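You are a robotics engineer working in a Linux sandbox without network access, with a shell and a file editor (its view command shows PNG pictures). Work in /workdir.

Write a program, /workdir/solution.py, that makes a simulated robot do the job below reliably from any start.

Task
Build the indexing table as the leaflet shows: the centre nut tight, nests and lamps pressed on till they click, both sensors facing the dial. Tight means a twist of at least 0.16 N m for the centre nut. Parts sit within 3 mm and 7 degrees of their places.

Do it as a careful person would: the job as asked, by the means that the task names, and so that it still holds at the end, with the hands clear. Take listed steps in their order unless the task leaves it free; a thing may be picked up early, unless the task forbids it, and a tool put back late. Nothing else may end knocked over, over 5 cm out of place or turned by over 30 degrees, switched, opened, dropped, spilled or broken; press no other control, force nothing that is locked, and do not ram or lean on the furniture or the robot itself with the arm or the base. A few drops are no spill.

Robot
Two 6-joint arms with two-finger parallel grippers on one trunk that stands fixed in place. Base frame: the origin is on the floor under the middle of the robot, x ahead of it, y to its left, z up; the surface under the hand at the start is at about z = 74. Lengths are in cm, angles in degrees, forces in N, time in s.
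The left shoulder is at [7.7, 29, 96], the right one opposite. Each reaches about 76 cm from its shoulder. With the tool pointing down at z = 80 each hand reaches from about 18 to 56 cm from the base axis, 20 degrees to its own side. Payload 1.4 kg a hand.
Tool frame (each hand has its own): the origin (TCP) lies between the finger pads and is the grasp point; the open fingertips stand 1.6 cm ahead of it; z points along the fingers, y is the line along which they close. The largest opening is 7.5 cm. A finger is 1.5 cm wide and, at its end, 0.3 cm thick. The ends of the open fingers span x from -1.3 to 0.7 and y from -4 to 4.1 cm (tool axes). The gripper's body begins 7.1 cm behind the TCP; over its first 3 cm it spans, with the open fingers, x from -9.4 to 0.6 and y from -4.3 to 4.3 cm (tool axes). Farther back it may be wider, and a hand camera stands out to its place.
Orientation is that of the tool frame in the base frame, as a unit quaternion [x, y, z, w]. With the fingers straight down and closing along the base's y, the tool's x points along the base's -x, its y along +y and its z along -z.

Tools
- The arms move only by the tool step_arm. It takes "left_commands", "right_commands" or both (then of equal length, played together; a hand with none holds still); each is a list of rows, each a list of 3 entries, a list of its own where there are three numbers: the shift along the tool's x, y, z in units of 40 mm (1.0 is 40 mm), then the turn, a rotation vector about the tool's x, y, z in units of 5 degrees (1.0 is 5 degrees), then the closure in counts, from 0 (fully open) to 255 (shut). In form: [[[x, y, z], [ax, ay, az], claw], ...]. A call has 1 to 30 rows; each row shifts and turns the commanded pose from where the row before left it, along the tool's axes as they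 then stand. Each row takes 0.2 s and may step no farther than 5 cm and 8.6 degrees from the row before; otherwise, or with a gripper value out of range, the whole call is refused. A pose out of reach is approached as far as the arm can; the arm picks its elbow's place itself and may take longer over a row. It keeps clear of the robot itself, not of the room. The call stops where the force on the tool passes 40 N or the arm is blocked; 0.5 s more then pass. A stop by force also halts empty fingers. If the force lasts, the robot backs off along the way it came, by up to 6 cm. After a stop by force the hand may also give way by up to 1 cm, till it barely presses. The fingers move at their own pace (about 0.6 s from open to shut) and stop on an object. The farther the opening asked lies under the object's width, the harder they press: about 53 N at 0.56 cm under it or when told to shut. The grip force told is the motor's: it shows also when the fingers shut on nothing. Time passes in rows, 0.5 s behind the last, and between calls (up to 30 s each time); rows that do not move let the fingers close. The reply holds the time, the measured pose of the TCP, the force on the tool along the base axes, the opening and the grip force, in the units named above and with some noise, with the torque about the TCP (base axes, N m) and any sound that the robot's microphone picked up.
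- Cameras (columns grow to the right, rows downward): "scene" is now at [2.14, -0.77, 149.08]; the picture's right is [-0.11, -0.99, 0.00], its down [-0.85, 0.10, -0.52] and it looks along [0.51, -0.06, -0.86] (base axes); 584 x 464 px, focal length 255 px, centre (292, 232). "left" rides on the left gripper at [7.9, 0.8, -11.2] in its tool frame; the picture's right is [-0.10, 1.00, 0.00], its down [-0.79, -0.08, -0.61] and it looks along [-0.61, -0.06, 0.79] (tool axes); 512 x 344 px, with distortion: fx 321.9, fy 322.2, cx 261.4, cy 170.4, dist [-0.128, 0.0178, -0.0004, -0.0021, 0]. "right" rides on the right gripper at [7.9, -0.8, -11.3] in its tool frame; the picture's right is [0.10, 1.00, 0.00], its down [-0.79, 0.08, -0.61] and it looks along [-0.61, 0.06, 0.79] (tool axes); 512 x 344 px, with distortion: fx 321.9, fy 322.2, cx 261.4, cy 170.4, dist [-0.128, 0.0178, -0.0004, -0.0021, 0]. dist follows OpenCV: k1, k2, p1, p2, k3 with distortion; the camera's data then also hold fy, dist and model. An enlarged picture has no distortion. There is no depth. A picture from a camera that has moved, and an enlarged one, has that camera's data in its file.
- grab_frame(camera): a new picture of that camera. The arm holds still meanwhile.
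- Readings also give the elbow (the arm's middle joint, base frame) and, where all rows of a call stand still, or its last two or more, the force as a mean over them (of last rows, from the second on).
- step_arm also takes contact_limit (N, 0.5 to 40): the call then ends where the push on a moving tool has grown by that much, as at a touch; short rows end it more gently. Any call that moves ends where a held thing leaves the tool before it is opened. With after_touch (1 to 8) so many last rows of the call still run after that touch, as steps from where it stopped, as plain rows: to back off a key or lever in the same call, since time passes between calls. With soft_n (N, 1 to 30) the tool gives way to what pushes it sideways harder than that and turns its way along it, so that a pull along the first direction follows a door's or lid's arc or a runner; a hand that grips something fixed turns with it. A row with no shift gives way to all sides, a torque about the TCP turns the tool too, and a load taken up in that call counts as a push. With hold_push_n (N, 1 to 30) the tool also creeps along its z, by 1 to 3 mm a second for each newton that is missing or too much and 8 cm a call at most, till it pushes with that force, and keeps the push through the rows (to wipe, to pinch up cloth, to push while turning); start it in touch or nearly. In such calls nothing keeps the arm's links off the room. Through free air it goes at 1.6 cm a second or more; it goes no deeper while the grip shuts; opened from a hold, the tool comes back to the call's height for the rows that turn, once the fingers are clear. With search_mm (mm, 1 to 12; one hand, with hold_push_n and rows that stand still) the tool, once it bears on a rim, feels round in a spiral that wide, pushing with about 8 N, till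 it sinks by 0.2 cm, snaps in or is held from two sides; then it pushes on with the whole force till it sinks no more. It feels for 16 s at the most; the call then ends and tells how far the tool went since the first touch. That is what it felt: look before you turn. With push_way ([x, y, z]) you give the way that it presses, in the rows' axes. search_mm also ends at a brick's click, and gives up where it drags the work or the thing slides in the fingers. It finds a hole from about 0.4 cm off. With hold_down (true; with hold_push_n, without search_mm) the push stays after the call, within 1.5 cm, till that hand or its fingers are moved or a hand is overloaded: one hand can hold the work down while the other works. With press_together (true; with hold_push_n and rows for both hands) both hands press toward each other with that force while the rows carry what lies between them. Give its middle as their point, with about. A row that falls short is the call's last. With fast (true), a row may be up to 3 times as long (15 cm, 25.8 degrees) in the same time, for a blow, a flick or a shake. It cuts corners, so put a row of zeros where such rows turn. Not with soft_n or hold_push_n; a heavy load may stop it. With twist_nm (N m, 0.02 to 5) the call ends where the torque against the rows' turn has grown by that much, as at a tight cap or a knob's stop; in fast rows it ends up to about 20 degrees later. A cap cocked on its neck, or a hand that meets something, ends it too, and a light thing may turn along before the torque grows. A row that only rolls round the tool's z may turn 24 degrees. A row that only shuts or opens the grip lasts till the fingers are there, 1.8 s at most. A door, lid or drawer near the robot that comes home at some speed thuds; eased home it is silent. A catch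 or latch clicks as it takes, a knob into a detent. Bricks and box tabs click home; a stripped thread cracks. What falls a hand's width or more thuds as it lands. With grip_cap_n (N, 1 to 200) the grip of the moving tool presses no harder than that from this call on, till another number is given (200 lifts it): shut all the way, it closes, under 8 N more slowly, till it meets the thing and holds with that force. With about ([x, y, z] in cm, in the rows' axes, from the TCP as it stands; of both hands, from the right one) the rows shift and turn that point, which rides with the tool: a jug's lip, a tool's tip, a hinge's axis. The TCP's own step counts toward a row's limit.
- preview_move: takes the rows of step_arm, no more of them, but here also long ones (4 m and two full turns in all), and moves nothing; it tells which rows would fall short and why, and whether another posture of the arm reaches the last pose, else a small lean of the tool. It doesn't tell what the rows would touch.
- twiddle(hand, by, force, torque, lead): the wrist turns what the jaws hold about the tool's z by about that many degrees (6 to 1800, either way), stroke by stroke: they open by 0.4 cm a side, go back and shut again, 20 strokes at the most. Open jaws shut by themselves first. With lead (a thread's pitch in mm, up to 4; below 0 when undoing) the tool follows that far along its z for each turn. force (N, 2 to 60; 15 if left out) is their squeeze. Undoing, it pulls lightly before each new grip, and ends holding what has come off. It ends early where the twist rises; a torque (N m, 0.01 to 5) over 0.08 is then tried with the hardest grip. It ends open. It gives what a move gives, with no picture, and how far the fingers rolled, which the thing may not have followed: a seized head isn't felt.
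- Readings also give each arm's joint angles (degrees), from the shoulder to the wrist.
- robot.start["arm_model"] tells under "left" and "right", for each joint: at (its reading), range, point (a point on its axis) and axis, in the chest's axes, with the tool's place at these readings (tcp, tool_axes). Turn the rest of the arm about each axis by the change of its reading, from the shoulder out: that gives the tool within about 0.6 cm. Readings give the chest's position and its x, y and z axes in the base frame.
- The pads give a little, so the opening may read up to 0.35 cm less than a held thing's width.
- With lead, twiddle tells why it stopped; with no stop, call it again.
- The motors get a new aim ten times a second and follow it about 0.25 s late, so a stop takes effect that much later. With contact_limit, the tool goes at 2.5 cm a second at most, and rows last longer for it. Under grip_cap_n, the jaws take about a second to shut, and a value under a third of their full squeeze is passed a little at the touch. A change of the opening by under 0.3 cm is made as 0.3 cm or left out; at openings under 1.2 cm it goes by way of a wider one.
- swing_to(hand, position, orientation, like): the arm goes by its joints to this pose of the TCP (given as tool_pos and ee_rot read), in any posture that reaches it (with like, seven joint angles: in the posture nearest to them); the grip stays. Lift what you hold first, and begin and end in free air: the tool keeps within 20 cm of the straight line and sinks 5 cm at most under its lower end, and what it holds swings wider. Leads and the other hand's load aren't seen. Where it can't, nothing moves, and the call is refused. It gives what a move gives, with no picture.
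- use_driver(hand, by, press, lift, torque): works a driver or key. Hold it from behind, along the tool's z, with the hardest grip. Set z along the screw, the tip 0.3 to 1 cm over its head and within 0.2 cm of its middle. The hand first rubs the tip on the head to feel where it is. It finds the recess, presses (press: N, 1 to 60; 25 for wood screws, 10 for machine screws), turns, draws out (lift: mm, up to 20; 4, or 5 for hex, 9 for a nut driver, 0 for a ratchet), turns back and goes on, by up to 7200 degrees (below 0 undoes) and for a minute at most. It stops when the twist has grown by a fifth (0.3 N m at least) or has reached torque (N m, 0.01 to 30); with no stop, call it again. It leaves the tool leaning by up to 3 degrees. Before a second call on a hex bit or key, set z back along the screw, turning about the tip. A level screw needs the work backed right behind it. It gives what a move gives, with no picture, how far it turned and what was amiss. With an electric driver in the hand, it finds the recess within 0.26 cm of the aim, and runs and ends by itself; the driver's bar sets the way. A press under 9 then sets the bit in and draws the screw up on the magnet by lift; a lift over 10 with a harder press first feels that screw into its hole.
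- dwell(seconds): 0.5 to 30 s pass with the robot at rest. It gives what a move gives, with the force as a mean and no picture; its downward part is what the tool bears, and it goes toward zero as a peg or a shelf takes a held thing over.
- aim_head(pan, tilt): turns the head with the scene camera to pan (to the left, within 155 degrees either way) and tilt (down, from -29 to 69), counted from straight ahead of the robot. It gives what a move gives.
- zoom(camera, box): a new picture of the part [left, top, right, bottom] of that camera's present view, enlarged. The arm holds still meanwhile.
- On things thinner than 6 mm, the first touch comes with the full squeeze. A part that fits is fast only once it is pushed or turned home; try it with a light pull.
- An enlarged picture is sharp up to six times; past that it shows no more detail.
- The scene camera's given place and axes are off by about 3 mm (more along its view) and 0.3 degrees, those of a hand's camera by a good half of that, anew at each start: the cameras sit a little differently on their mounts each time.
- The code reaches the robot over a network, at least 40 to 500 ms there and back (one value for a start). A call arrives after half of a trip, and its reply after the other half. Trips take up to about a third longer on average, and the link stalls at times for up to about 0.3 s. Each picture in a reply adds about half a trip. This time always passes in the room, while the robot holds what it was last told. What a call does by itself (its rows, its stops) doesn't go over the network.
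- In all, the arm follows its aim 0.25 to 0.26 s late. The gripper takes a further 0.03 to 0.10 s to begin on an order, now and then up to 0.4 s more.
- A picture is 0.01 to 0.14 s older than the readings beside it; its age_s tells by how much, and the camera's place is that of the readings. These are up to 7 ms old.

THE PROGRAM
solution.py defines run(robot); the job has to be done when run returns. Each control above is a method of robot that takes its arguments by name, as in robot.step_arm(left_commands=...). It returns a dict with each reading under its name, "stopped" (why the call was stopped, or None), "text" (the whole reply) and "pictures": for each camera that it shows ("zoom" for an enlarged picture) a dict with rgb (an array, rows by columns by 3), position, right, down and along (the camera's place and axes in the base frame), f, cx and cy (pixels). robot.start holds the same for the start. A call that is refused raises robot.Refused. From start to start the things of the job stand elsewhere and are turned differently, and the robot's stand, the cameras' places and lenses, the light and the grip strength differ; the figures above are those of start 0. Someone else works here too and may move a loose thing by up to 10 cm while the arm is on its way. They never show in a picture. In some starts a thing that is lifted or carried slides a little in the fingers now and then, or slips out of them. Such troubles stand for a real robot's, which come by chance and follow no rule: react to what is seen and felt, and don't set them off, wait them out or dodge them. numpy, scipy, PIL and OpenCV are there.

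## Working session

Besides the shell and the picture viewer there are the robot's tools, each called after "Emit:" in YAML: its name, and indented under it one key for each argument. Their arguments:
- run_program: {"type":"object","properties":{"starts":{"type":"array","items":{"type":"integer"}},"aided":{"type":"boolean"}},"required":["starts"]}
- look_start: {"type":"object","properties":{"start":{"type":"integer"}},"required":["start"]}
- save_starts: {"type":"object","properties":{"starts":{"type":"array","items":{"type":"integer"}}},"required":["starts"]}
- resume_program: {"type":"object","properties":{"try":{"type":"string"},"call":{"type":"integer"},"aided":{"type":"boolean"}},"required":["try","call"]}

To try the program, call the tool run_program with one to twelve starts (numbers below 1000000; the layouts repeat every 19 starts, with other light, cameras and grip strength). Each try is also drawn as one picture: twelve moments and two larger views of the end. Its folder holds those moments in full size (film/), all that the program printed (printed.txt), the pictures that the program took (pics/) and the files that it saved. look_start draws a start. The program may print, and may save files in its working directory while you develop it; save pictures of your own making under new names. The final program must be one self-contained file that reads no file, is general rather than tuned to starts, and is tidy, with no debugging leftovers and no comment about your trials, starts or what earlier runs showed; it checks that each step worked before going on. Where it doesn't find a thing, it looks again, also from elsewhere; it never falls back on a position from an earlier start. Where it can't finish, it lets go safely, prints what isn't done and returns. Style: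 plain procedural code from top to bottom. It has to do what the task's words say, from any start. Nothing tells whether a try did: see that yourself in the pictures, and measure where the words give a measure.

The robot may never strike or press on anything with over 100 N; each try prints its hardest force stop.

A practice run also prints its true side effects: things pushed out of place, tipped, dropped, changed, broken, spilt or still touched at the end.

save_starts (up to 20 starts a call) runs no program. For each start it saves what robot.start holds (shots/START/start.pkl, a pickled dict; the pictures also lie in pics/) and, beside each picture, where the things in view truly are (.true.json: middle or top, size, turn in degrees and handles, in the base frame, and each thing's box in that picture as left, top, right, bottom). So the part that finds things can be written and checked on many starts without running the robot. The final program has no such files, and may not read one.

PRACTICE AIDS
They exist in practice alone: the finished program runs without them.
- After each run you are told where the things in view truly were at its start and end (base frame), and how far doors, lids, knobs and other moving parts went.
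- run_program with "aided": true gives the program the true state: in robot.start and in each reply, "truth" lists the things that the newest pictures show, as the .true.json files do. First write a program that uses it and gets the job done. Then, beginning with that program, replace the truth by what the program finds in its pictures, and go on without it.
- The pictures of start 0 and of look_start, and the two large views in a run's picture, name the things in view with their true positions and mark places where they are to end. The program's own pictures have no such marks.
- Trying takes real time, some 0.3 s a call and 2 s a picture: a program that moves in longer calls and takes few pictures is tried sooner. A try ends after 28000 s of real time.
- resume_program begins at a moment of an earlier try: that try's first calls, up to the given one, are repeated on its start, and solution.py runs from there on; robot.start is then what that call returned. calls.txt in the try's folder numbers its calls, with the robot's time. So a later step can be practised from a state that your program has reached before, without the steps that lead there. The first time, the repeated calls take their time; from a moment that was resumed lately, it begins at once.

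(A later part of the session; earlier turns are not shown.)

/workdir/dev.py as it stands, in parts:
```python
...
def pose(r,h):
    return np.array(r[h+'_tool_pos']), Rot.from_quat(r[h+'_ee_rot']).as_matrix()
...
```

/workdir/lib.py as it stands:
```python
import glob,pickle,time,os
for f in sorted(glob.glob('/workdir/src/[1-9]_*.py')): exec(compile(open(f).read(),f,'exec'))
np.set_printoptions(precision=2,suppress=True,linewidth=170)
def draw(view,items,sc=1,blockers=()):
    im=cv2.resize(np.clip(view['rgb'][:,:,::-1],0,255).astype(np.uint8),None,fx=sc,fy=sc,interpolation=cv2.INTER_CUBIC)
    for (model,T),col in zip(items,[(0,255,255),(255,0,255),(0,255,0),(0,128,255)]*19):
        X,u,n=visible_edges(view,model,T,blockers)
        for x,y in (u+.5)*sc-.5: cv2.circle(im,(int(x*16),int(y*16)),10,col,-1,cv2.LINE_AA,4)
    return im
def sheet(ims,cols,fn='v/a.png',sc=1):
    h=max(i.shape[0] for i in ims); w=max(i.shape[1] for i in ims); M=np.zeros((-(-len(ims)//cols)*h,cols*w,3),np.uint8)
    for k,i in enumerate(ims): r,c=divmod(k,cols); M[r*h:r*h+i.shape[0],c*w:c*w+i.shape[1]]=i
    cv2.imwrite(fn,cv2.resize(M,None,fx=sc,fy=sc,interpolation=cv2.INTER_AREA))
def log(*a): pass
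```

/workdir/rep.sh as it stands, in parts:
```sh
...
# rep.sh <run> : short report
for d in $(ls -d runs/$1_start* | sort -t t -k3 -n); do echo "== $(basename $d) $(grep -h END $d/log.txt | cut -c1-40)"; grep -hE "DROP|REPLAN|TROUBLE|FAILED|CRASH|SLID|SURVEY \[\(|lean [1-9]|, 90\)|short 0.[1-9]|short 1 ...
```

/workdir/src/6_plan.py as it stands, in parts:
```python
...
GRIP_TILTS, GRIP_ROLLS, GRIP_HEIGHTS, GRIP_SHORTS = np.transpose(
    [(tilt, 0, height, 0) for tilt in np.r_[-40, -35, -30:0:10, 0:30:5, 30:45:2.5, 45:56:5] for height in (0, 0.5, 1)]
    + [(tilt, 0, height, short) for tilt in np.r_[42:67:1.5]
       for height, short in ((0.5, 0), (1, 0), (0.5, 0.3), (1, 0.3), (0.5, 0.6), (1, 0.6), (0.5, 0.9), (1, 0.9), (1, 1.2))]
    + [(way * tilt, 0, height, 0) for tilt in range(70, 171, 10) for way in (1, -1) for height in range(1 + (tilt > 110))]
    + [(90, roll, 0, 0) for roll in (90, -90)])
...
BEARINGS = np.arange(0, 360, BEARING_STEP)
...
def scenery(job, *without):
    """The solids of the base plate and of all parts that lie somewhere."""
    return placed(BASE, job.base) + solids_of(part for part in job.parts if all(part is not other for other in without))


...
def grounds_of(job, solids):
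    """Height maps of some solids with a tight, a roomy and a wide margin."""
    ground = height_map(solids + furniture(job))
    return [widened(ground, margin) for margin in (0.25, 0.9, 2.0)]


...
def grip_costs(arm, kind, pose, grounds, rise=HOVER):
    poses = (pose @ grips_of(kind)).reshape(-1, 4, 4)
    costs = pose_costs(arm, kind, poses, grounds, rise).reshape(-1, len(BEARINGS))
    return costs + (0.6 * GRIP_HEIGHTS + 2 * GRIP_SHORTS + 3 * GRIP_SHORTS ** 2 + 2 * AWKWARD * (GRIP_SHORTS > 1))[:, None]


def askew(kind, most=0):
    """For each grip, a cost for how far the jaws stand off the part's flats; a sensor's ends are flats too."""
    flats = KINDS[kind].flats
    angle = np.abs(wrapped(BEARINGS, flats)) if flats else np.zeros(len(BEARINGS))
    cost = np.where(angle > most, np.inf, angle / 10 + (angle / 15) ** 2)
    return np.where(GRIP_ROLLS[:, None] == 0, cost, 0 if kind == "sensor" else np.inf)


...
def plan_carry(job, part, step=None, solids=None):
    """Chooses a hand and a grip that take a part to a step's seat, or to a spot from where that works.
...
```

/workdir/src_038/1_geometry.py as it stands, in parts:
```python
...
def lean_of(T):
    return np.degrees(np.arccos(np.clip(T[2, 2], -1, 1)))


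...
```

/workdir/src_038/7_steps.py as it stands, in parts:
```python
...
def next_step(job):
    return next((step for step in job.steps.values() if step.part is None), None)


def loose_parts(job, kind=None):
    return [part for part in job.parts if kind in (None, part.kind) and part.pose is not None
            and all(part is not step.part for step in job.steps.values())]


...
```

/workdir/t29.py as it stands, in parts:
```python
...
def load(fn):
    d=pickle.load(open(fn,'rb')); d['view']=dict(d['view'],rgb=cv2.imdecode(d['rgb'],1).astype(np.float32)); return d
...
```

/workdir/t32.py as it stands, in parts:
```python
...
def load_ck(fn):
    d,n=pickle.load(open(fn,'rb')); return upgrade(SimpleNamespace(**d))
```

View /workdir/v/a.png

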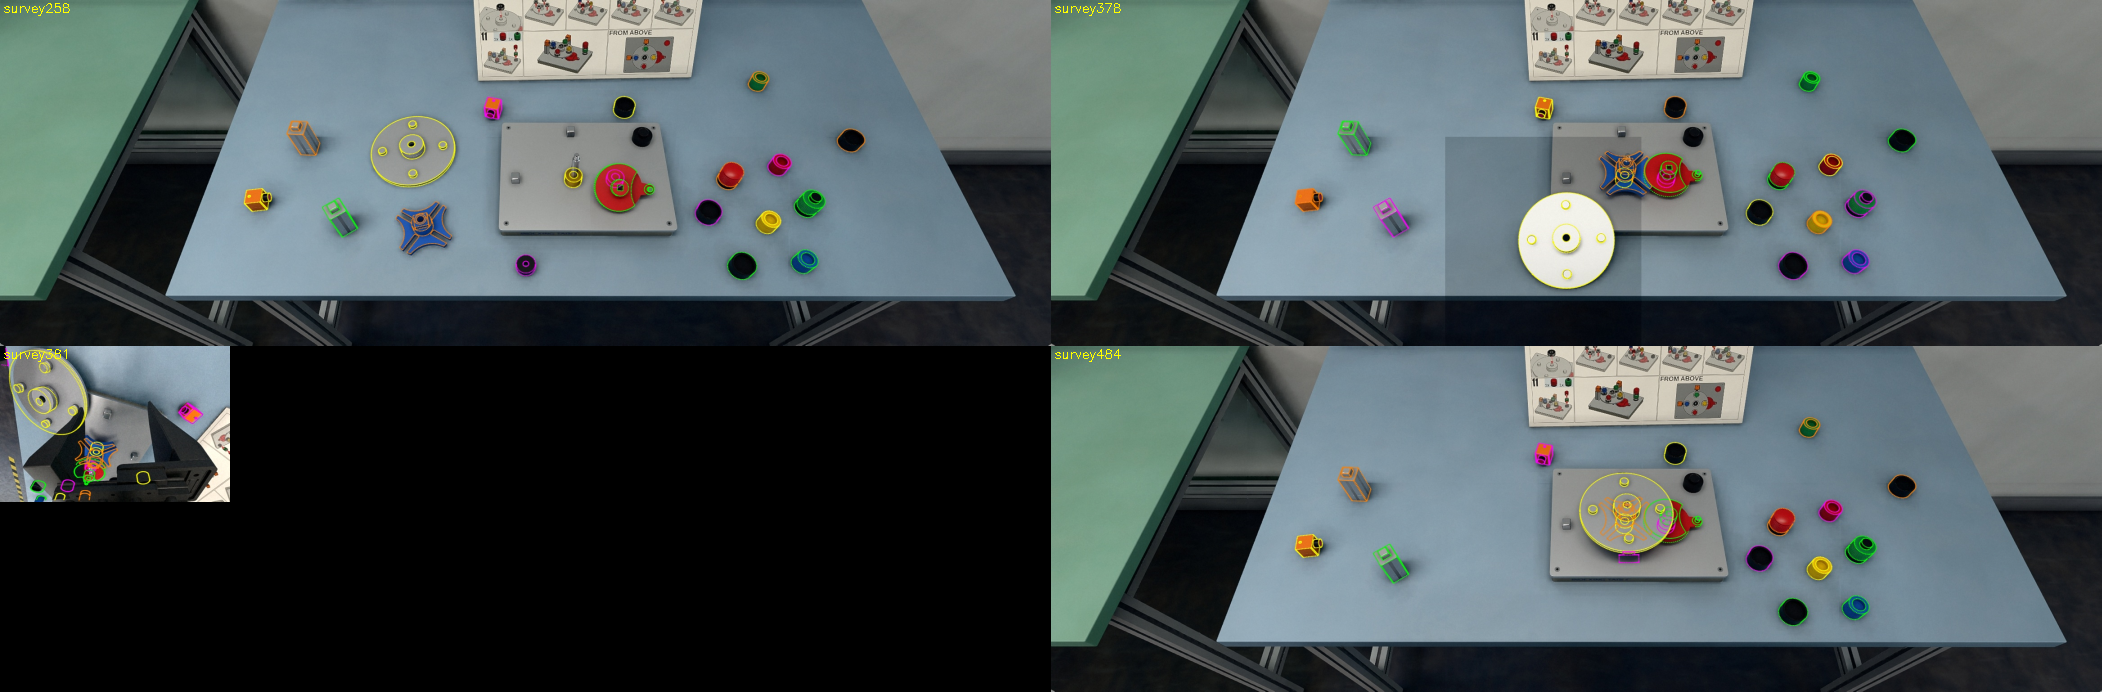

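```bash
cd /workdir && ls -d runs/03[2358]_start* | wc -l; for d in runs/03[2358]_start*; do grep -nE "TROUBLE.*(slipped|left the|leaves)" $d/log.txt | grep -v injected | while IFS= read -r l; do n=${l%%:*}; echo "$(basename $d) $(echo ${l#*:} | cut -c1-70)"; head -n $n $d/log.txt | grep CARRY | tail -1 | sed 's/array//g; s/  */ /g' | cut -c1-150| sed 's/^/      /'; tail -n +$n $d/log.txt | grep -m1 "SURVEY" | sed 's/array//g; s/  */ /g' | cut -c1-130 | sed 's/^/      /'; done; done 2>/dev/null | head -90
```

```text
48
032_start19 [759 1247] TROUBLE far post it slipped out of the fingers
      [746 1220] CARRY post -> far post left tilt 30.0 short 0.0 cost 2.988 from [36.97 26.73]
      [772 1253] SURVEY [('post', None, True)]
032_start25 [718 1402] TROUBLE left post it slipped out of the fingers
      [702 1369] CARRY post -> left post left tilt 25.0 short 0.0 cost 0.617 from [54.54 38.11]
      [733 1409] SURVEY [('post', ([50.22, 21.9 , 74. ]), False)]
032_start25 [746 1441] TROUBLE left post it slipped out of the fingers
      [733 1409] CARRY post -> left post left tilt 15.0 short 0.0 cost 0.887 from [50.22 21.9 ]
      [761 1449] SURVEY [('post', None, True)]
033_start19 [697 1208] TROUBLE left post it slipped out of the fingers
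      [680 1187] CARRY post -> left post left tilt 32.5 short 0.0 cost 1.113 from [61.09 13.27 74. ] lean 0
      [710 1214] SURVEY [('post', ([55.77, 16.42, 75.52]), True)]
033_start47 [777 1195] TROUBLE far post it slipped out of the fingers
      [751 1156] CARRY post -> far post right tilt 32.5 short 0.0 cost 3.041 from [40.64 20.07 74. ] lean 0
      [790 1203] SURVEY [('post', ([50.01, 21.36, 75.44]), True)]
035_start23 [733 1150] TROUBLE far post it slipped out of the fingers
      [718 1126] CARRY post -> (([32., 0.]), 0) left tilt 0.0 short 0.0 cost 4.649 from [35.07 40.27 74. ] lean 0
      [748 1155] SURVEY [('post', ([35.98, 39.05, 75.44]), True)]
035_start28 [327 505] TROUBLE star wheel it slipped out of the fingers
      [295 467] CARRY star wheel -> star wheel right tilt 0.0 short 0.0 cost 0.697 from [32.6 14.43 74. ] lean 0
      [343 515] SURVEY [('star wheel', None, True), ('sensor', ([40.48, 53.88, 74. ]), False)]
035_start29 [122 174] TROUBLE crank it slipped out of the fingers
      [106 155] CARRY crank -> crank right tilt 0.0 short 0.0 cost 0.6 from [ 38.99 -47.88 74. ] lean 0
      [136 181] SURVEY [('crank', ([ 42.25, -44.44, 74. ]), False)]
035_start34 [123 169] TROUBLE crank it slipped out of the fingers
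      [106 148] CARRY crank -> crank right tilt 0.0 short 0.0 cost 0.6 from [ 35.44 -28.54 74. ] lean 0
      [137 176] SURVEY [('crank', ([ 41.16, -16.91, 75.71]), True)]
035_start54 [68 124] TROUBLE tall bush it slipped out of the fingers
      [50 79] CARRY red lamp -> (([37., 6.]), 0) right tilt 63.0 short 0.9 cost 33.567 from [ 79.13 -27.12 74. ] lean 0
      [81 133] SURVEY [('red lamp', ([ 70.71, -11.92, 75.8 ]), True)]
035_start54 [133 254] TROUBLE short bush it slipped out of the fingers
      [110 207] CARRY short bush -> short bush right tilt 25.0 short 0.0 cost 1.217 from [ 38.99 -14.6 74. ] lean 0
      [147 264] SURVEY [('short bush', ([ 80.92, -12.23, 83.37]), True)]
038_start101 [223 374] TROUBLE crank it slipped out of the fingers
      [203 335] CARRY crank -> crank right tilt 10.0 short 0.0 cost 0.699 from [ 36.32 -64.66 74. ] lean 0
      [239 382] SURVEY [('crank', ([ 40.31, -56.98, 74. ]), False)]
038_start107 [826 1225] TROUBLE left post it slipped out of the fingers
      [809 1206] CARRY post -> left post left tilt -10.0 short 0.0 cost 0.529 from [37.31 24.75 74. ] lean 0
      [840 1232] SURVEY [('post', ([38.57, 22.44, 74. ]), False)]
038_start108 [832 1434] TROUBLE far post it slipped out of the fingers
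      [818 1411] CARRY post -> far post left tilt 20.0 short 0.0 cost 2.054 from [34.39 32.37 74. ] lean 0
      [846 1442] SURVEY [('post', ([33.95, 32.37, 74. ]), False)]
```

```bash
cd /workdir && cat t32.py t39.py | head -60; cat src/2_shapes.py | sed -n 60,173p
```

```text
from lib import *
def upgrade(job):
    job.__dict__.setdefault('accepted',[]); job.__dict__.setdefault('hints',[])
    for p in job.parts: p.__dict__.setdefault('moves',0)
    for a in job.arms.values(): a.body=np.r_[filling(BODY, 1.6), filling(camera_housing(a.mount), 0.8)]
    return job
def load_ck(fn):
    d,n=pickle.load(open(fn,'rb')); return upgrade(SimpleNamespace(**d))
from t33 import *
import sys
def whole(job):
    t0=time.time(); out=[]
    for _ in range(45):
        st=next_step(job)
        if not st: break
        try: pl=next_plan(job,st)
        except RuntimeError as e: out.append('FAIL %s %s'%(st.name,e)); break
        sh=GRIP_SHORTS[pl.choice[1]]
        txt=f'[{len(done_steps(job))}]{pl.part.kind[:9]}:{pl.arm.hand[0]}{GRIP_TILTS[pl.choice[1]]:.0f}h{GRIP_HEIGHTS[pl.choice[1]]}'+(f's{sh}' if sh else '')+('>' if pl.spot is not None else '')+f'({pl.cost:.1f})'+str(pl.part.pose[:2,3].round(1))
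        if pl.spot is not None or pl.cost>5: out.append(txt)
        if pl.spot is not None: pl.part.pose=pl.spot; pl.part.moves+=1; pl.part.astray=lean_of(pl.spot)>40
        else: st.part=pl.part; restack(job)
    print('%.0fs'%(time.time()-t0),' | '.join(out),flush=True)
if __name__=='__main__':
    for fn in sys.argv[1:]:
        print(fn); whole(load_ck(fn))


def cut_angle(radius, other, apart=7.0):
    """Half the angle of the arc that another circle cuts from a circle."""
    return np.degrees(np.arccos((apart ** 2 + radius ** 2 - other ** 2) / (2 * apart * radius)))


def base_model():
    middle, lamp = flat(1.5, -2), flat(8.5, -12.5)
    model = [prism(rectangle(21.4, 28.4), -0.6, 0, "grey", middle, "t", (0, 0.03)),
             prism(rectangle(20.8, 27.8), -PLATE_HEIGHT, -0.6, None, middle, "")]
    model += [hole(0.9, 0, middle @ flat(x, y), 0.03) for x, y in rectangle(19, 26)]
    model += [cylinder(1.2, 0, 6.5, None, bevels=(0, 0.12)), cylinder(0.75, 6.5, 7.7, None, lines="ts", slop=0.04),
              cylinder(1.2, 0, 1.2, None, flat(0, -7)), block(0.85, 1.2, 3.3, None, flat(0, -7), "ts", (0, 0.1)),
              block(1.4, 0, 1.5, None, flat(9.6, 0), bevels=(0, 0.15)),
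              block(1.4, 0, 1.5, None, flat(0, 9.6), bevels=(0, 0.15)),
              cylinder(3.4, 0, 1.4, "black", lamp, "Tfs"), cylinder(1.75, 1.4, 2.1, "black", lamp, "Ts", (0, 0.12))]
    return model


def crank_model():
    bite, rim = cut_angle(5.07, 3.78), cut_angle(3.78, 5.07)
    disc = np.r_[arc((0, 0), 3.78, rim, 360 - rim, 48)[:-1], arc((7, 0), 5.07, 180 + bite, 180 - bite, 14)[:-1]]
    return [cylinder(7.56, 0, 0.6, "red", lines="f"), cylinder(1.58, 0, 0.6, "red", flat(4.95, 0)),
            prism(rectangle(2, 1.58), 0, 0.6, "red", flat(3.95, 0), ""),
            prism(disc, 0.6, 1.38, "red", lines="t", convex=False), cylinder(0.72, 0.6, 1.42, None, flat(4.95, 0)),
            cylinder(2.56, 1.38, 2.8, "red"), block(0.88, 2.8, 2.8, None, lines="t")]


def star_model():
    bite = cut_angle(3.87, 4.95)
    slot = np.array([[4.93, -0.43], [1.72, -0.43], [1.72, 0.43], [4.93, 0.43]]) @ rot("z", 45)[:2, :2].T
    quarter = np.r_[arc((7, 0), 3.87, 180 + bite, 180 - bite, 14), slot]
    outline = np.vstack([quarter @ rot("z", turn)[:2, :2].T for turn in (0, 90, 180, 270)])
    return [prism(outline, 0, 0.8, "blue", lines="t", convex=False), cylinder(3.18, 0.8, 2.6, "blue"),
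            block(2.18, 2.6, 3.3, "blue"), cylinder(1.8, 3.3, 3.6, "blue", lines="ts"), hole(1.24, 3.6, slop=0.03)]


def dial_model():
    pegs = [cylinder(1.34, 0.6, 1.2, "grey", flat(yaw=turn) @ flat(5.35), bevels=(0, 0.05)) for turn in range(0, 360, 90)]
    return [cylinder(14.8, 0, 0.6, "grey"), *pegs, cylinder(4.16, 0.6, 2.2, "grey"), hole(1.22, 2.2)]


def nut_model():
    return [cylinder(1.75, 0, 0.47, "black", lines="fs"), cylinder(2.965, 0.47, 1.6, "black", slop=0.04),
            hole(0.88, 1.6, slop=0.05), hole(0.88, 0, upturned(0), 0.05)]


def post_model():
    """Its faces are mirrors, which look grey only where they face up."""
    faces = [(2.8, flat(z=6.2))] + [(6.2, flat(yaw=turn) @ frame((1.4, 0, 3.1), rot("y", 90))) for turn in range(0, 360, 90)]
    mirrors = [dict(prism(rectangle(length, 2.8), 0, 0, "grey", pose, ""), mirror=True) for length, pose in faces]
    return [block(2.79, 0, 6.2, None, corner=0.1), block(1.38, 6.2, 7.2, None, bevels=(0, 0.17)), *mirrors]


def sensor_model():
    lens = frame((0, 0, 1.8), rot("y", 90))
    return [block(2.6, 0, 2.7, "orange", bevels=(0.03, 0.03), corner=0.11), cylinder(1.38, 1.3, 2.2, "black", lens),
            cylinder(0.35, 2.7, 2.76, "green", flat(-0.65), "t", slop=0.03), block(1.45, 0, 0, None, lines="f")]


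def sensor_marks():
    """The seam round its body, its light and its socket."""
    seam = dict(block(2.6, 1.08, 1.09, None, lines="f"), slop=0.03)
    return [block(2.6, 0, 2.7, None, lines=""), seam, *sensor_model()[2:]]


def lamp_model(colour):
    model = [cylinder(3.39, 0, 0.98, "black", lines="fs", slop=0.01),
             cylinder(3.4, 0.98, 3.26, colour, lines="f" if colour == "red" else "ft"),
             cylinder(3.465, 1.3, 3.0, colour, lines="s", slop=0.03)]
    if colour == "red":
        return model + [dict(cylinder(2.6, 3.26, 4.0, colour, lines="d", slop=0.03), span=3.43)]
    return model + [cylinder(1.75, 3.26, 3.98, "black", bevels=(0, 0.03))]


def ring_model(diameter, height, bore, colour, bevels, slop):
    return [cylinder(diameter, 0, height, colour, bevels=bevels), hole(bore, height, slop=slop)]


def kind_of(model, width, tips, weight, turn=0, flats=0, alike=(), marks=()):
    """What is known of a kind of part.

    width: across it where it is gripped; tips: the usual and the greatest height of the fingertips
    over its foot; weight: in N; turn: the angle after which it looks the same again (0: it is round);
    flats: the angle between the ways in which the jaws can take it (0: any way);
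    alike: other poses, in its own frame, in which its body fills the same place; marks: small edges
    that tell these apart from close by.
    """
    corners = np.vstack([apply(solid["pose"], solid["corners"]).reshape(-1, 3) for solid in model])
    return SimpleNamespace(model=model, width=width, tips=tips, weight=weight, turn=turn, flats=flats, alike=alike,
                           marks=list(marks), corners=corners, height=corners[:, 2].max(), radius=norm(corners[:, :2]).max())


BASE = base_model()
KINDS = {
    "dial": kind_of(dial_model(), 4.16, (1.0, 1.4), 3.0, turn=90),
    "crank": kind_of(crank_model(), 2.56, (1.7, 2.0), 0.6, turn=360),
    "star wheel": kind_of(star_model(), 3.18, (1.2, 1.8), 0.6, turn=90),
    "post": kind_of(post_model(), 2.8, (4.8, 5.2), 1.0, turn=90, flats=90, alike=[upturned(6.2)]),
    "sensor": kind_of(sensor_model(), 2.6, (0.9, 1.8), 0.3, turn=360, flats=180, marks=sensor_marks(),
                      alike=flat(z=1.35) @ frame(R=Rotation.create_group("O").as_matrix()) @ flat(z=-1.35)),
    "green lamp": kind_of(lamp_model("green"), 3.4, (1.3, 2.5), 0.3),
    "red lamp": kind_of(lamp_model("red"), 3.4, (1.3, 2.6), 0.3),
    "nest": kind_of([cylinder(3.77, 0, 1.92, "black", lines="Tfs", bevels=(0.06, 0.05))], 3.8, (0.65, 1.2), 0.2,
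                    alike=[upturned(1.92)], marks=[hole(1.45, 0, upturned(0), 0.05)]),
    "nut": kind_of(nut_model(), 3.0, (0.55, 0.95), 0.2, alike=[upturned(2.07)],
                   marks=[hole(size, 0, upturned(0), 0.03) for size in (0.88, 1.78)]),
    **{shade + " workpiece": kind_of(ring_model(3.0, 2.4, 2.0, shade, (0.09, 0.04), 0), 3.0, (1.4, 1.7), 0.2,
                                     alike=[upturned(2.4)], marks=[hole(2.0, 2.4)])
       for shade in ("blue", "green", "yellow", "red")},
    "tall bush": kind_of(ring_model(2.8, 1.8, 1.35, "yellow", (0.03, 0.05), 0.06), 2.8, (0.6, 1.1), 0.3),
    "short bush": kind_of(ring_model(2.8, 1.2, 1.3, "white", (0.03, 0.03), 0.06), 2.8, (0.35, 0.6), 0.1),
}
```

```bash
cd /workdir && cat > t55.py <<'E'
from t32 import *
job=load_ck('runs/039_start121/ck_end.pkl')
st=next_step(job); p=[p for p in loose_parts(job,'sensor') if p.astray][0]
print(p.pose.round(2), lean_of(p.pose))
grounds=grounds_of(job,scenery(job,p))
for hand,arm in job.arms.items():
    c=grip_costs(arm,'sensor',p.pose,grounds)
    print(hand,np.isfinite(c).sum(),c.min(), np.isfinite(c+askew('sensor',30)).sum())
    i=np.unravel_index(c.argmin(),c.shape); print(GRIP_TILTS[i[0]],BEARINGS[i[1]])
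print(plan_carry(job,p,st).cost)
import cv2
v=pickle.load(open('runs/039_start121/survey951.pkl','rb'))
print(type(v), v.keys() if hasattr(v,'keys') else len(v))
E
python3 t55.py; cat t49.py; python3 t49.py 039_start121:951:58.5,20.9,75.5
```

```text
[[ 0.58  0.19  0.79 57.03]
 [-0.11  0.98 -0.16 20.94]
 [-0.81  0.    0.59 75.18]
 [ 0.    0.    0.    1.  ]] 53.922176509542055
left 60 0.3358312203742523 60
80.0 0
right 0 inf 0
-40.0 0
inf
<class 'dict'> dict_keys(['view', 'job'])
# crops of head surveys round given points: t49.py run:call:x,y,z ...
from t31 import *
ims=[]
for a in sys.argv[1:]:
    r,c,p=a.split(':'); job,view=load_survey(f'runs/{r}/survey{c}.pkl'); im=np.clip(view['rgb'][:,:,::-1],0,255).astype(np.uint8)
    if im.shape[1]>512:
        u=project(view,np.array(eval(p),float)).astype(int); im=cv2.resize(im[max(0,u[1]-115):u[1]+115,max(0,u[0]-171):u[0]+171],(512,344),interpolation=cv2.INTER_CUBIC)
    cv2.putText(im,a,(4,14),0,.45,(0,0,255),1); ims.append(im)
sheet(ims,3)
```

View /workdir/v/a.png

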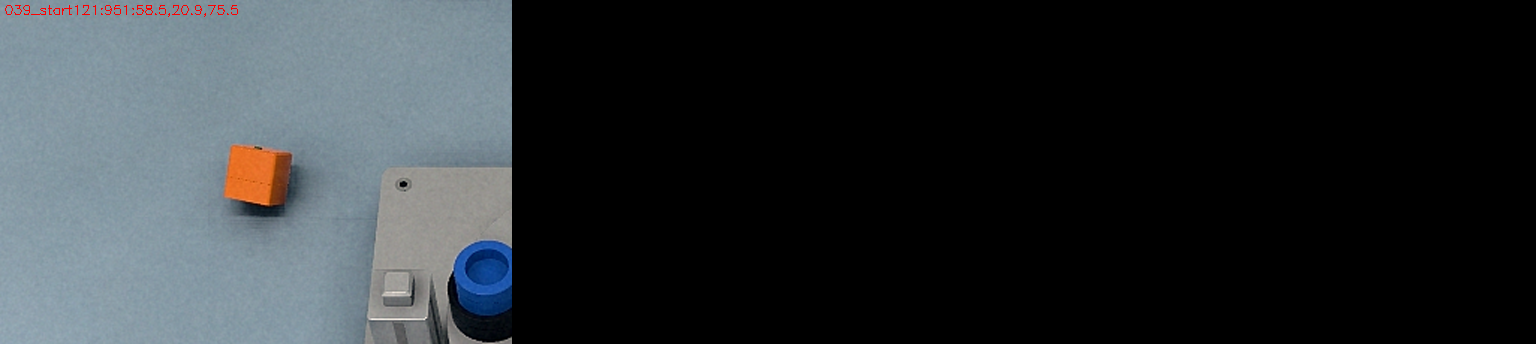

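```bash
cd /workdir && for s in 128 125 127; do echo == $s; grep -nE "DROP|TROUBLE|CRASH|SURVEY \[\(|CARRY|HINT|SEATED short" runs/039_start$s/log.txt | sed 's/array//g; s/  */ /g' | cut -c1-170 > /tmp/o.txt; if [ $s = 128 ]; then head -20 /tmp/o.txt; else tail -22 /tmp/o.txt | head -14; fi; done
```

```text
== 128
16:[49 65] CARRY tall bush -> tall bush left tilt 10.0 short 0.0 cost 1.699 from [30.05 -2.28 74. ] lean 0
52:[83 126] CARRY short bush -> short bush right tilt 25.0 short 0.0 cost 1.217 from [ 58.12 -23.4 74. ] lean 0
83:[116 180] SEATED short bush [-0. -0.01 -0.19 -0.02 -0.05 -0. ] 0.525 40
84:[116 180] TROUBLE short bush it doesn't sit right 
87:[130 189] CARRY short bush -> short bush left tilt 0.0 short 0.0 cost 1.2 from [45.79 4.87 76.41] lean 0
133:[161 239] SEATED short bush [ 0.01 0.02 0.02 -0.3 0.15 0. ] 0.977 43
135:[161 239] CARRY crank -> crank right tilt 25.0 short 0.0 cost 0.692 from [ 46. -25.41 74. ] lean 0
154:[184 274] DROP crank [ 47.35 -18.3 79.33]
155:[187 277] TROUBLE crank it slipped out of the fingers (injected) 
158:[201 285] SURVEY [('crank', ([ 47.16, -18.29, 74. ]), False)]
159:[201 285] CARRY crank -> crank right tilt 35.0 short 0.0 cost 1.21 from [ 47.16 -18.29 74. ] lean 0
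178:[219 333] DROP crank [45.83 3.5 83.4 ]
181:[222 337] TROUBLE crank it slipped out of the fingers (injected) 
184:[235 345] SURVEY [('crank', None, True)]
201:[254 446] HINT [(([67.7 , 10.49, 76.74]), np.float64(48.02292150008255))]
202:[254 446] TROUBLE crank no hand gets at it 
205:[266 461] TROUBLE crank no hand gets at it 
208:[278 479] TROUBLE crank no hand gets at it 
211:[290 498] TROUBLE crank no hand gets at it 
214:[302 516] SURVEY [('crank', None, True)]
== 125
938:[964 1373] DROP post [32.64 13.87 77.6 ]
939:[967 1376] TROUBLE far post it slipped out of the fingers (injected) 
946:[980 1383] SURVEY [('post', ([32.86, 15.5 , 74. ]), False)]
947:[980 1383] CARRY post -> far post left tilt 32.5 short 0.0 cost 4.473 from [46.91 29.73 74. ] lean 0
1002:[1040 1514] CARRY post -> left post left tilt 10.0 short 0.0 cost 0.699 from [32.86 15.5 74. ] lean 0
1021:[1056 1530] DROP post [33.22 15.5 77.99]
1023:[1059 1534] TROUBLE left post it slipped out of the fingers (injected) 
1031:[1072 1539] SURVEY [('post', None, True)]
1036:[1079 1643] TROUBLE left post no hand gets at it 
1044:[1091 1668] SURVEY [('post', None, True)]
1047:[1096 1740] CARRY post -> (([ 35.45, -56.55]), 90) right tilt -90.0 short 0.0 cost 10.21 from [ 43.65 -18.39 75.55] lean 91
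1068:[1100 1749] TROUBLE left post it isn't where it was 
1076:[1114 1758] SURVEY [('post', None, True)]
1081:[1121 1862] TROUBLE left post no hand gets at it 
== 127
225:[299 406] DROP dial [54.18 34.2 78.27]
226:[302 409] TROUBLE dial it slipped out of the fingers (injected) 
229:[318 416] SURVEY [('dial', ([54.11, 34.8 , 74.02]), False)]
230:[318 416] CARRY dial -> dial left tilt 10.0 short 0.0 cost 0.098 from [54.11 34.8 74.02] lean 0
267:[351 495] CARRY nut -> centre nut left tilt 5.0 short 0.0 cost 0.544 from [33.13 10.46 74. ] lean 0
434:[533 807] CARRY nest -> nest for blue left tilt 0.0 short 0.0 cost 0.0 from [31.65 17.84 74. ] lean 0
478:[567 859] CARRY nest -> (([32., -9.]), 0) right tilt 0.0 short 0.0 cost 2.56 from [ 47.52 -16.17 74. ] lean 0
512:[596 902] CARRY nest -> nest for green left tilt 15.0 short 0.0 cost 0.222 from [31.98 -8.89 74. ] lean 0
536:[622 941] DROP nest [51.46 12.12 83.94]
537:[624 943] TROUBLE nest for green it slipped out of the fingers (injected) 
540:[640 951] SURVEY [('nest', ([66.98, 11.39, 74. ]), False)]
541:[640 951] CARRY nest -> (([32., -9.]), 0) right tilt 0.0 short 0.0 cost 2.56 from [ 45.48 -30.94 74. ] lean 0
570:[668 996] CARRY nest -> nest for green left tilt 15.0 short 0.0 cost 0.222 from [32.01 -8.91 74. ] lean 0
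615:[704 1052] CARRY nest -> nest for yellow right tilt 25.0 short 0.0 cost 0.655 from [ 59.37 -16.6 74. ] lean 0
```

```bash
cd /workdir && cat src/1_geometry.py; sed -n 1,60p src/2_shapes.py; cat src/3_vision.py
```

```text
"""Builds the indexing table of the leaflet with two arms and three cameras.

The head camera finds the base plate and the loose parts. Each arm is calibrated against the
base plate with its own camera. Every part is then measured on the bench, in the fingers and on
its seat by fitting a model of its edges to the hand camera's pictures.

Lengths are in cm and angles in degrees. A pose is a 4 x 4 matrix in the base frame.
"""
from collections import Counter
from contextlib import suppress
from types import SimpleNamespace

import cv2
import numpy as np
from scipy.ndimage import maximum_filter1d
from scipy.optimize import least_squares
from scipy.spatial import ConvexHull
from scipy.spatial.transform import Rotation

cv2.setNumThreads(1)


def require(condition, trouble):
    """Breaks off what is being done, so that the robot can look round and begin it again."""
    if not condition:
        raise RuntimeError(trouble)


# ---------------------------------------------------------------- geometry

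def rot(axis, degrees):
    """Rotation about x, y or z; a list of angles gives a stack of matrices."""
    angle = np.radians(np.asarray(degrees, float))
    i, j = {"x": (1, 2), "y": (2, 0), "z": (0, 1)}[axis]
    R = np.tile(np.eye(3), angle.shape + (1, 1))
    R[..., i, i] = R[..., j, j] = np.cos(angle)
    R[..., j, i] = np.sin(angle)
    R[..., i, j] = -np.sin(angle)
    return R


def frame(place=(0, 0, 0), R=np.eye(3)):
    T = np.tile(np.eye(4), np.broadcast_shapes(np.shape(place)[:-1], R.shape[:-2]) + (1, 1))
    T[..., :3, :3] = R
    T[..., :3, 3] = place
    return T


def flat(x=0, y=0, z=0, yaw=0):
    return frame((x, y, z), rot("z", yaw))


def raised(T, height):
    return flat(z=height) @ T


def apply(T, points):
    return np.asarray(points, float) @ T[:3, :3].T + T[:3, 3]


def inv(T):
    return np.linalg.inv(T)


def nudged(T, step):
    """The pose after a shift and a rotation vector along its own axes."""
    return T @ frame(step[:3], Rotation.from_rotvec(np.radians(step[3:])).as_matrix())


def step_to(A, B):
    """The shift and rotation vector along the axes of A that lead to B."""
    E = inv(A) @ B
    return np.r_[E[:3, 3], np.degrees(Rotation.from_matrix(E[:3, :3]).as_rotvec())]


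def yaw_of(T):
    return np.degrees(np.arctan2(T[1, 0], T[0, 0]))


def lean_of(T):
    return np.degrees(np.arccos(np.clip(T[2, 2], -1, 1)))


def wrapped(angle, period=360):
    return (angle + period / 2) % period - period / 2


def norm(vector):
    return np.linalg.norm(vector, axis=-1)


# ---------------------------------------------------------------- shapes of the things

BENCH_Z = 74.0
PLATE_HEIGHT = 2.6
PLATE_Z = BENCH_Z + PLATE_HEIGHT


def arc(centre, radius, start, end, count):
    angle = np.radians(np.linspace(start, end, count))
    return np.add(centre, radius * np.c_[np.cos(angle), np.sin(angle)])


def rectangle(width, depth):
    return np.array([[1, -1], [1, 1], [-1, 1], [-1, -1]]) * [width / 2, depth / 2]


def prism(outline, z0, z1, colour, pose=np.eye(4), lines="tfs", bevels=(0, 0), slop=0, convex=True):
    """A prism with bevels at its foot and top, whose edges are sharp to within slop.

    lines tells which edges show: those of its top (T: only in outline), foot, sides and dome.
    """
    side = np.roll(outline, -1, 0) - outline
    normal = side[:, ::-1] * [1, -1] / norm(side)[:, None]
    counts = np.clip(np.round(norm(side) / 0.23), 1, 30).astype(int)
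    owner = np.repeat(np.arange(len(outline)), counts)
    share = np.concatenate([(np.arange(n) + 0.5) / n for n in counts])
    planes = np.r_[np.c_[normal, np.zeros(len(normal)), -(normal * outline).sum(1)],
                   [[0, 0, 1, -z1], [0, 0, -1, z0]]]
    corners = np.array([np.c_[outline, np.full(len(outline), z)] for z in (z0, z1)])
    return dict(outline=outline, normal=normal, corners=corners, z=(z0, z1), colour=colour, pose=pose,
                points=outline[owner] + side[owner] * share[:, None], outward=normal[owner], lines=lines,
                bevels=bevels, slop=slop, planes=planes if convex and z1 > z0 else None)


def cylinder(diameter, z0, z1, colour, pose=np.eye(4), lines="tfs", bevels=(0, 0), slop=0):
    sides = int(np.clip(12 * diameter + 6.5, 16, 72))
    outline = arc((0, 0), diameter / 2 / np.cos(np.pi / sides), 0, 360, sides + 1)[:-1]
    return dict(prism(outline, z0, z1, colour, pose, lines, bevels, slop), radius=diameter / 2)


def block(width, z0, z1, colour, pose=np.eye(4), lines="tfs", bevels=(0, 0), corner=0):
    outline = rectangle(width, width)
    if corner:
        cut = [outline + (np.roll(outline, way, 0) - outline) * corner / width for way in (1, -1)]
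        outline = np.stack(cut, 1).reshape(-1, 2)
    return prism(outline, z0, z1, colour, pose, lines, bevels)


def hole(diameter, z, pose=np.eye(4), slop=0):
    return cylinder(diameter, z, z, None, pose, "t", slop=slop)


def upturned(height):
    return frame((0, 0, height), rot("y", 180))


def placed(model, T):
    return [dict(solid, pose=T @ solid["pose"]) for solid in model]


# ---------------------------------------------------------------- fitting models to pictures

COLOURS = ("red", "orange", "yellow", "green", "blue", "black", "white", "grey", "bench")
BENCH_RGB = np.array([124.0, 140.0, 150.0])


def as_view(picture, gain=1.0):
    """A picture with its camera as a pose, its colours scaled by gain."""
    axes = np.array([picture["right"], picture["down"], picture["along"]], float).T
    return dict(rgb=(np.asarray(picture["rgb"]) * gain).astype(np.float32), f=picture["f"],
                centre=np.array([picture["cx"], picture["cy"]]) - 0.5,
                pose=frame(picture["position"], Rotation.from_matrix(axes).as_matrix()))


def project(view, points):
    local = apply(inv(view["pose"]), points)
    return local[..., :2] / np.maximum(local[..., 2:], 0.5) * view["f"] + view["centre"]


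def on_plane(view, pixels, z):
    pixels = np.asarray(pixels, float)
    rays = np.concatenate([(pixels - view["centre"]) / view["f"], np.ones(pixels.shape[:-1] + (1,))], -1)
    rays = rays @ view["pose"][:3, :3].T
    return view["pose"][:3, 3] + rays * (z - view["pose"][2, 3]) / np.minimum(rays[..., 2:], -1e-3)


def inside(view, pixels, margin=3):
    size = np.array(view["rgb"].shape[1::-1])
    return ((pixels > margin) & (pixels < size - 1 - margin)).all(-1)


def rim_edges(solid, eye, name):
    """The visible points of a solid's top or foot rim, as rows of place, direction and slop."""
    top = name != "f"
    up, z, bevel = 2 * top - 1, solid["z"][top], solid["bevels"][top]
    outward = solid["outward"]
    over_side = ((eye[:2] - solid["points"]) * outward).sum(1)
    over_end = up * (eye[2] - z)
    side_shows = (over_side > 0) & (solid["z"][1] > solid["z"][0])
    crease = side_shows & (over_end > 0)
    inward = np.where(crease, 0.5, (over_side + over_end > 0) == side_shows)
    return np.c_[solid["points"] - outward * (bevel * inward)[:, None], z - up * bevel * (1 - inward),
                 outward[:, ::-1] * [-1, 1], np.zeros(len(outward)),
                 solid["slop"] + crease * bevel * 0.6][(side_shows | (over_end > 0)) & ~(crease & (name == "T"))]


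def side_edges(solid, eye):
    """The visible points of a solid's upright edges, as rows of place, direction and slop."""
    facing = ((eye[:2] - solid["outline"]) * solid["normal"]).sum(1) > 0
    shows = facing | np.roll(facing, 1)
    corners, slop = solid["outline"][shows], solid["slop"] + 0.03 * (facing & np.roll(facing, 1))[shows]
    if "radius" in solid and len(corners):
        middle = np.degrees(np.arctan2(eye[1], eye[0]))
        half = np.degrees(np.arccos(min(1, solid["radius"] / norm(eye[:2]))))
        corners, slop = arc((0, 0), solid["radius"], middle - half, middle + half, 2), np.full(2, solid["slop"])
    z0, z1 = solid["z"][0] + solid["bevels"][0], solid["z"][1] - solid["bevels"][1]
    count = int(np.clip((z1 - z0) / 0.19, 2, 16))
    heights = np.tile(z0 + (z1 - z0) * (np.arange(count) + 0.5) / count, len(corners))
    return np.c_[np.repeat(corners, count, 0), heights, np.tile([0, 0, 1], (len(heights), 1)), np.repeat(slop, count)]


def dome_edges(solid, eye):
    """The outline of a dome that spans a solid's foot, as rows of place, direction and slop."""
    radius, (z0, z1), outward = solid["span"] / 2, solid["z"], solid["outward"]
    out, up = outward @ eye[:2], (eye[2] - z0) * radius / (z1 - z0)
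    rise = np.arctan2(up, out) - np.arccos(np.minimum(1, radius / np.hypot(out, up)))
    points = np.c_[radius * np.cos(rise)[:, None] * outward, z0 + (z1 - z0) * np.sin(np.maximum(rise, 0))]
    along = np.roll(points, 1, 0) - np.roll(points, -1, 0)
    return np.c_[points, along / norm(along)[:, None], np.full(len(points), solid["slop"])][rise > 0]


def model_edges(model, eye):
    """The edge points that face the eye, as rows of place, direction, slop and the solid's index."""
    edges = [np.zeros((0, 8))]
    for index, solid in enumerate(model):
        local = apply(inv(solid["pose"]), eye)
        for name in solid["lines"]:
            rows = rim_edges(solid, local, name) if name in "Ttf" else {"s": side_edges, "d": dome_edges}[name](solid, local)
            edges.append(np.c_[apply(solid["pose"], rows[:, :3]), rows[:, 3:6] @ solid["pose"][:3, :3].T,
                               rows[:, 6], np.full(len(rows), index)])
    return np.vstack(edges)


def hidden(points, eye, solids, grow, owners=-1):
    """Which points lie behind one of the convex solids, grown by so much, other than their own."""
    behind = np.zeros(len(points), bool)
    for index, solid in enumerate(solids):
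        if solid["planes"] is None:
            continue
        planes = solid["planes"] @ inv(solid["pose"])
        near = points @ planes[:, :3].T + planes[:, 3] - grow
        far = planes[:, :3] @ eye + planes[:, 3] - grow
        some = np.flatnonzero(~((near > 0) & (far > 0)).any(1) & (owners != index))
        near = near[some]
        crossing = near / np.where(np.abs(near - far) < 1e-9, 1e-9, near - far)
        behind[some] |= np.where(near > 0, crossing, 0).max(1) < np.where(far > 0, crossing, 1).min(1)
    return behind


def visible_edges(view, model, T, blockers):
    """The rows of model_edges that show in a view, their pixels, and their normals in the picture."""
    eye = apply(inv(T), view["pose"][:3, 3])
    edges = model_edges(model, eye)
    edges = edges[inside(view, project(view, apply(T, edges[:, :3])))]
    edges = edges[~hidden(edges[:, :3], eye, model, -0.03, edges[:, 7])]
    edges = edges[~hidden(apply(T, edges[:, :3]), view["pose"][:3, 3], blockers, 0.08)]
    pixels = project(view, apply(T, edges[:, :3]))
    along = project(view, apply(T, edges[:, :3] + 0.01 * edges[:, 3:6])) - pixels
    return edges, pixels, along[:, ::-1] * [1, -1] / (norm(along)[:, None] + 1e-12)


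def edge_offsets(view, pixels, normals, reach):
    """How far along each normal the nearest clear edge lies, and how much it counts."""
    if "soft" not in view:
        view["soft"] = cv2.GaussianBlur(view["rgb"], (0, 0), 0.8)
    steps = np.arange(-reach - 2, reach + 3)
    profile = 0
    for aside in (-1.5, 0, 1.5):
        spots = pixels[:, None] + steps[:, None] * normals[:, None] + aside * normals[:, None, ::-1] * [1, -1]
        profile = profile + cv2.remap(view["soft"], spots.astype(np.float32), None, cv2.INTER_LINEAR,
                                      borderMode=cv2.BORDER_REPLICATE) / 3
    slope = norm(profile[:, 2:] - profile[:, :-2]) / 2
    before, here, after, steps = slope[:, :-2], slope[:, 1:-1], slope[:, 2:], steps[2:-2]
    peaks = (here >= before) & (here > after) & (here > 1.5)
    score = peaks * here / (here + 12) * np.exp(-(steps / reach) ** 2)
    best = np.arange(len(pixels)), score.argmax(1)
    before, here, after, found = before[best], here[best], after[best], peaks[best]
    offsets = steps[best[1]] + found * 0.5 * (before - after) / np.minimum(before - 2 * here + after, -1e-6)
    return offsets, found * here / (here + 6)


def fit(view, model, T, spread, blockers=(), reaches=(6, 4, 3, 2)):
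    """Refines a pose that is known to within spread (three shifts, three turns, in its own axes).

    Gives the pose, the share of the model's edges that the picture bears out, and the
    information matrix of the picture.
    """
    prior, firmness = T, np.asarray(spread, float) ** -2
    for reach in reaches:
        edges, pixels, normals = visible_edges(view, model, T, blockers)
        if len(edges) < 10:
            return dict(pose=prior, share=0.0, info=np.zeros((6, 6)), count=0)
        points = edges[:, :3]
        pixels_per_cm = view["f"] / np.median(norm(apply(T, points) - view["pose"][:3, 3]))
        grain, slop = max(1, pixels_per_cm / 35), edges[:, 6] * pixels_per_cm
        offsets, weights = edge_offsets(view, pixels, normals, int(round(reach * grain)))
        J = np.array([((project(view, apply(nudged(T, 1e-3 * axis), points)) - pixels) * normals).sum(1)
                      for axis in np.eye(6)]).T / 1e-3
        step = np.zeros(6)
        for scale in np.maximum(reach / np.array([1, 2, 4, 5]), 0.7):
            scale = np.hypot(scale * grain, slop)
            trust = weights / (1 + ((offsets - J @ step) / scale) ** 2) ** 2 / (2 * scale) ** 2
            info = J.T @ (trust[:, None] * J)
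            step = np.linalg.solve(info + np.diag(firmness), J.T @ (trust * offsets) - firmness * step_to(prior, T))
        T = nudged(T, step)
    share = np.mean((weights > 0) & (np.abs(offsets - J @ step) < 1.2 * grain + slop))
    return dict(pose=T, share=share, info=info, count=len(points))


def fit_about(view, model, T, pivot, spread, blockers=(), reaches=(6, 4, 3, 2)):
    """A fit whose spread is told in the axes of another pose; also gives the step that this made."""
    found = fit(view, placed(model, inv(pivot) @ T), pivot, spread, blockers, reaches)
    return dict(found, pose=found["pose"] @ inv(pivot) @ T, step=step_to(pivot, found["pose"]))


def colour_classes(rgb):
    """The index in COLOURS of each pixel of a picture that is balanced on the bench."""
    hue, saturation, value = cv2.split(cv2.cvtColor(rgb, cv2.COLOR_RGB2HSV))
    warmth = (rgb[..., 0] + 1) / (rgb[..., 2] + 1)
    vivid = (saturation > 0.5) & (value * saturation > 32)
    tests = [vivid & ((hue < 13) | (hue > 320)), vivid & (hue < 36), vivid & (hue < 80), vivid & (hue < 185),
             vivid, value < 58, (warmth > 0.92) & (value > 188), warmth > 0.91]
    return np.select(tests, range(len(tests)), len(tests)).astype(np.uint8)


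def cropped(view, middle, radius, pixels_per_cm):
    """The part of a view round a point, at a given scale, with maps of its edges and colours."""
    scale = pixels_per_cm * norm(middle - view["pose"][:3, 3]) / view["f"]
    half = int(radius * pixels_per_cm * 1.25) + 8
    shift = half - project(view, middle) * scale
    warp = np.c_[scale * np.eye(2), shift]
    size = (2 * half + 1, 2 * half + 1)
    soft = cv2.GaussianBlur(view["rgb"], (0, 0), 0.4 / scale) if scale < 0.5 else view["rgb"]
    rgb = cv2.warpAffine(soft, warp, size, borderMode=cv2.BORDER_REPLICATE)
    known = cv2.warpAffine(np.ones(view["rgb"].shape[:2], np.uint8), warp, size) > 0
    soft = cv2.GaussianBlur(rgb, (0, 0), 0.7)
    dx, dy = cv2.Sobel(soft, -1, 1, 0) / 8, cv2.Sobel(soft, -1, 0, 1) / 8
    total = np.hypot(norm(dx), norm(dy))
    edges = [(norm(dx * np.cos(a) + dy * np.sin(a)) / (total + 1e-3)) ** 8 * total / (total + 8)
             for a in np.arange(8) * np.pi / 8]
    classes = colour_classes(rgb)
    colours = [(classes == i) for i in range(len(COLOURS))]
    colours[COLOURS.index("grey")] |= colours[COLOURS.index("white")]
    maps = np.array([cv2.GaussianBlur((m * known).astype(np.float32), (0, 0), 0.8) for m in edges + colours])
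    return dict(rgb=rgb, maps=maps, known=known, pose=view["pose"], f=view["f"] * scale,
                centre=view["centre"] * scale + shift)


def faces(corners):
    """The foot, the top and the sides of a prism, from its two rings of corners."""
    sides = np.stack([corners[0], np.roll(corners[0], 1, 0), np.roll(corners[1], 1, 0), corners[1]], 1)
    return [corners[0], corners[1], *sides]


def paint(canvas, corners, value, convex):
    corners = np.round(np.clip(corners, -3000, 3000) * 16).astype(np.int32)
    for polygon in [cv2.convexHull(corners.reshape(-1, 2))] if convex else faces(corners):
        cv2.fillPoly(canvas, [np.ascontiguousarray(polygon)], value, shift=4)


def silhouette(view, model, T):
    """For each pixel 1 + the index of the colour that the model has there; 255 for any, 0 for none."""
    canvas = np.zeros(view["rgb"].shape[:2], np.uint8)
    shapes = [(apply(solid["pose"], solid["corners"]), solid) for solid in placed(model, T)
              if "mirror" not in solid or solid["pose"][2, 2] > 0.6]
    for corners, solid in sorted(shapes, key=lambda shape: -norm(shape[0].reshape(-1, 3).mean(0) - view["pose"][:3, 3])):
        value = COLOURS.index(solid["colour"]) + 1 if solid["colour"] else 255
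        paint(canvas, project(view, corners), value, solid["planes"] is not None)
    return canvas


def match(crop, model, T, reach, blockers=()):
    """Slides the model's edges and colours over a crop; gives the best score and the pixel shift."""
    _, pixels, normals = visible_edges(crop, model, T, blockers)
    pixels = np.round(pixels).astype(int)
    keep = crop["known"][pixels[:, 1], pixels[:, 0]]
    if keep.sum() < 10:
        return 0.0, np.zeros(2)
    layers = np.round(np.arctan2(normals[keep, 1], normals[keep, 0]) / np.pi * 8).astype(int) % 8
    groups = [(layers, pixels[keep, 1], pixels[keep, 0], 1.0)]
    labels = silhouette(crop, model, T)
    painted = (labels > 0) & (labels < 255)
    around = (cv2.dilate(labels, np.ones((7, 7), np.uint8)) > 0) & (labels == 0)
    for area, weight in ((painted, 0.5), (around, -0.5)) if painted.any() else ():
        rows, columns = np.nonzero(area & crop["telling"])
        layers = np.where(painted, labels, np.bincount(labels[painted]).argmax())[rows, columns].astype(int) + 7
        groups.append((layers, rows, columns, weight * min(1, 3 * len(rows) / max(area.sum(), 1))))
    padded = np.pad(crop["maps"], ((0, 0), (reach, reach), (reach, reach)))
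    windows = np.lib.stride_tricks.sliding_window_view(padded, (2 * reach + 1,) * 2, (1, 2))
    score = 0
    for layers, rows, columns, weight in groups:
        pick = np.linspace(0, len(rows) - 1, min(len(rows), 250)).astype(int)
        score = score + weight * windows[layers[pick], rows[pick], columns[pick]].sum(0) / max(len(pick), 1)
    row, column = np.unravel_index(score.argmax(), score.shape)
    return float(score.max()), np.array([column, row]) - reach


def extent(model):
    """The middle of a model and the radius of a ball round it."""
    corners = np.vstack([apply(solid["pose"], solid["corners"]).reshape(-1, 3) for solid in model])
    middle = (corners.min(0) + corners.max(0)) / 2
    return middle, norm(corners - middle).max()


def telling(crop, model, T, blockers):
    """The pixels whose colour tells if the model is there: nothing is in front, nor of that colour behind."""
    sights = np.vstack([apply(T @ solid["pose"], solid["corners"]).reshape(-1, 3) for solid in model] + [crop["pose"][:3, 3]])
    in_front = [solid for solid in blockers if solid["planes"] is not None
                and (apply(inv(solid["pose"]), sights) @ solid["planes"][:, :3].T + solid["planes"][:, 3]).min(0).max() < -0.2]
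    alike = [COLOURS.index(solid["colour"]) + 1 for solid in model if solid["colour"]] + [255]
    behind, before = (silhouette(crop, solids, np.eye(4)) for solids in (blockers, in_front))
    return crop["known"] & (before == 0) & ~np.isin(behind, alike)


def ranked(view, model, guesses, radius, blockers=(), pixels_per_cm=8, level=True):
    """The guessed poses, each slid by up to radius (level or across the view), with their scores; the best first."""
    middle, size = extent(model)
    crop = cropped(view, guesses[0][:3, 3], norm(middle) + size + radius, pixels_per_cm)
    crop["telling"], results = telling(crop, model, guesses[0], blockers), []
    for T in guesses:
        score, shift = match(crop, model, T, int(radius * pixels_per_cm), blockers)
        point = apply(T, middle)
        slide = view["pose"][:3, :2] @ shift * apply(inv(view["pose"]), point)[2] / crop["f"]
        if level:
            slide = on_plane(crop, project(crop, point) + shift, point[2]) - point
        results.append((frame(slide) @ T, score))
    return sorted(results, key=lambda result: -result[1])


def search(*arguments, **options):
    return ranked(*arguments, **options)[0]
```

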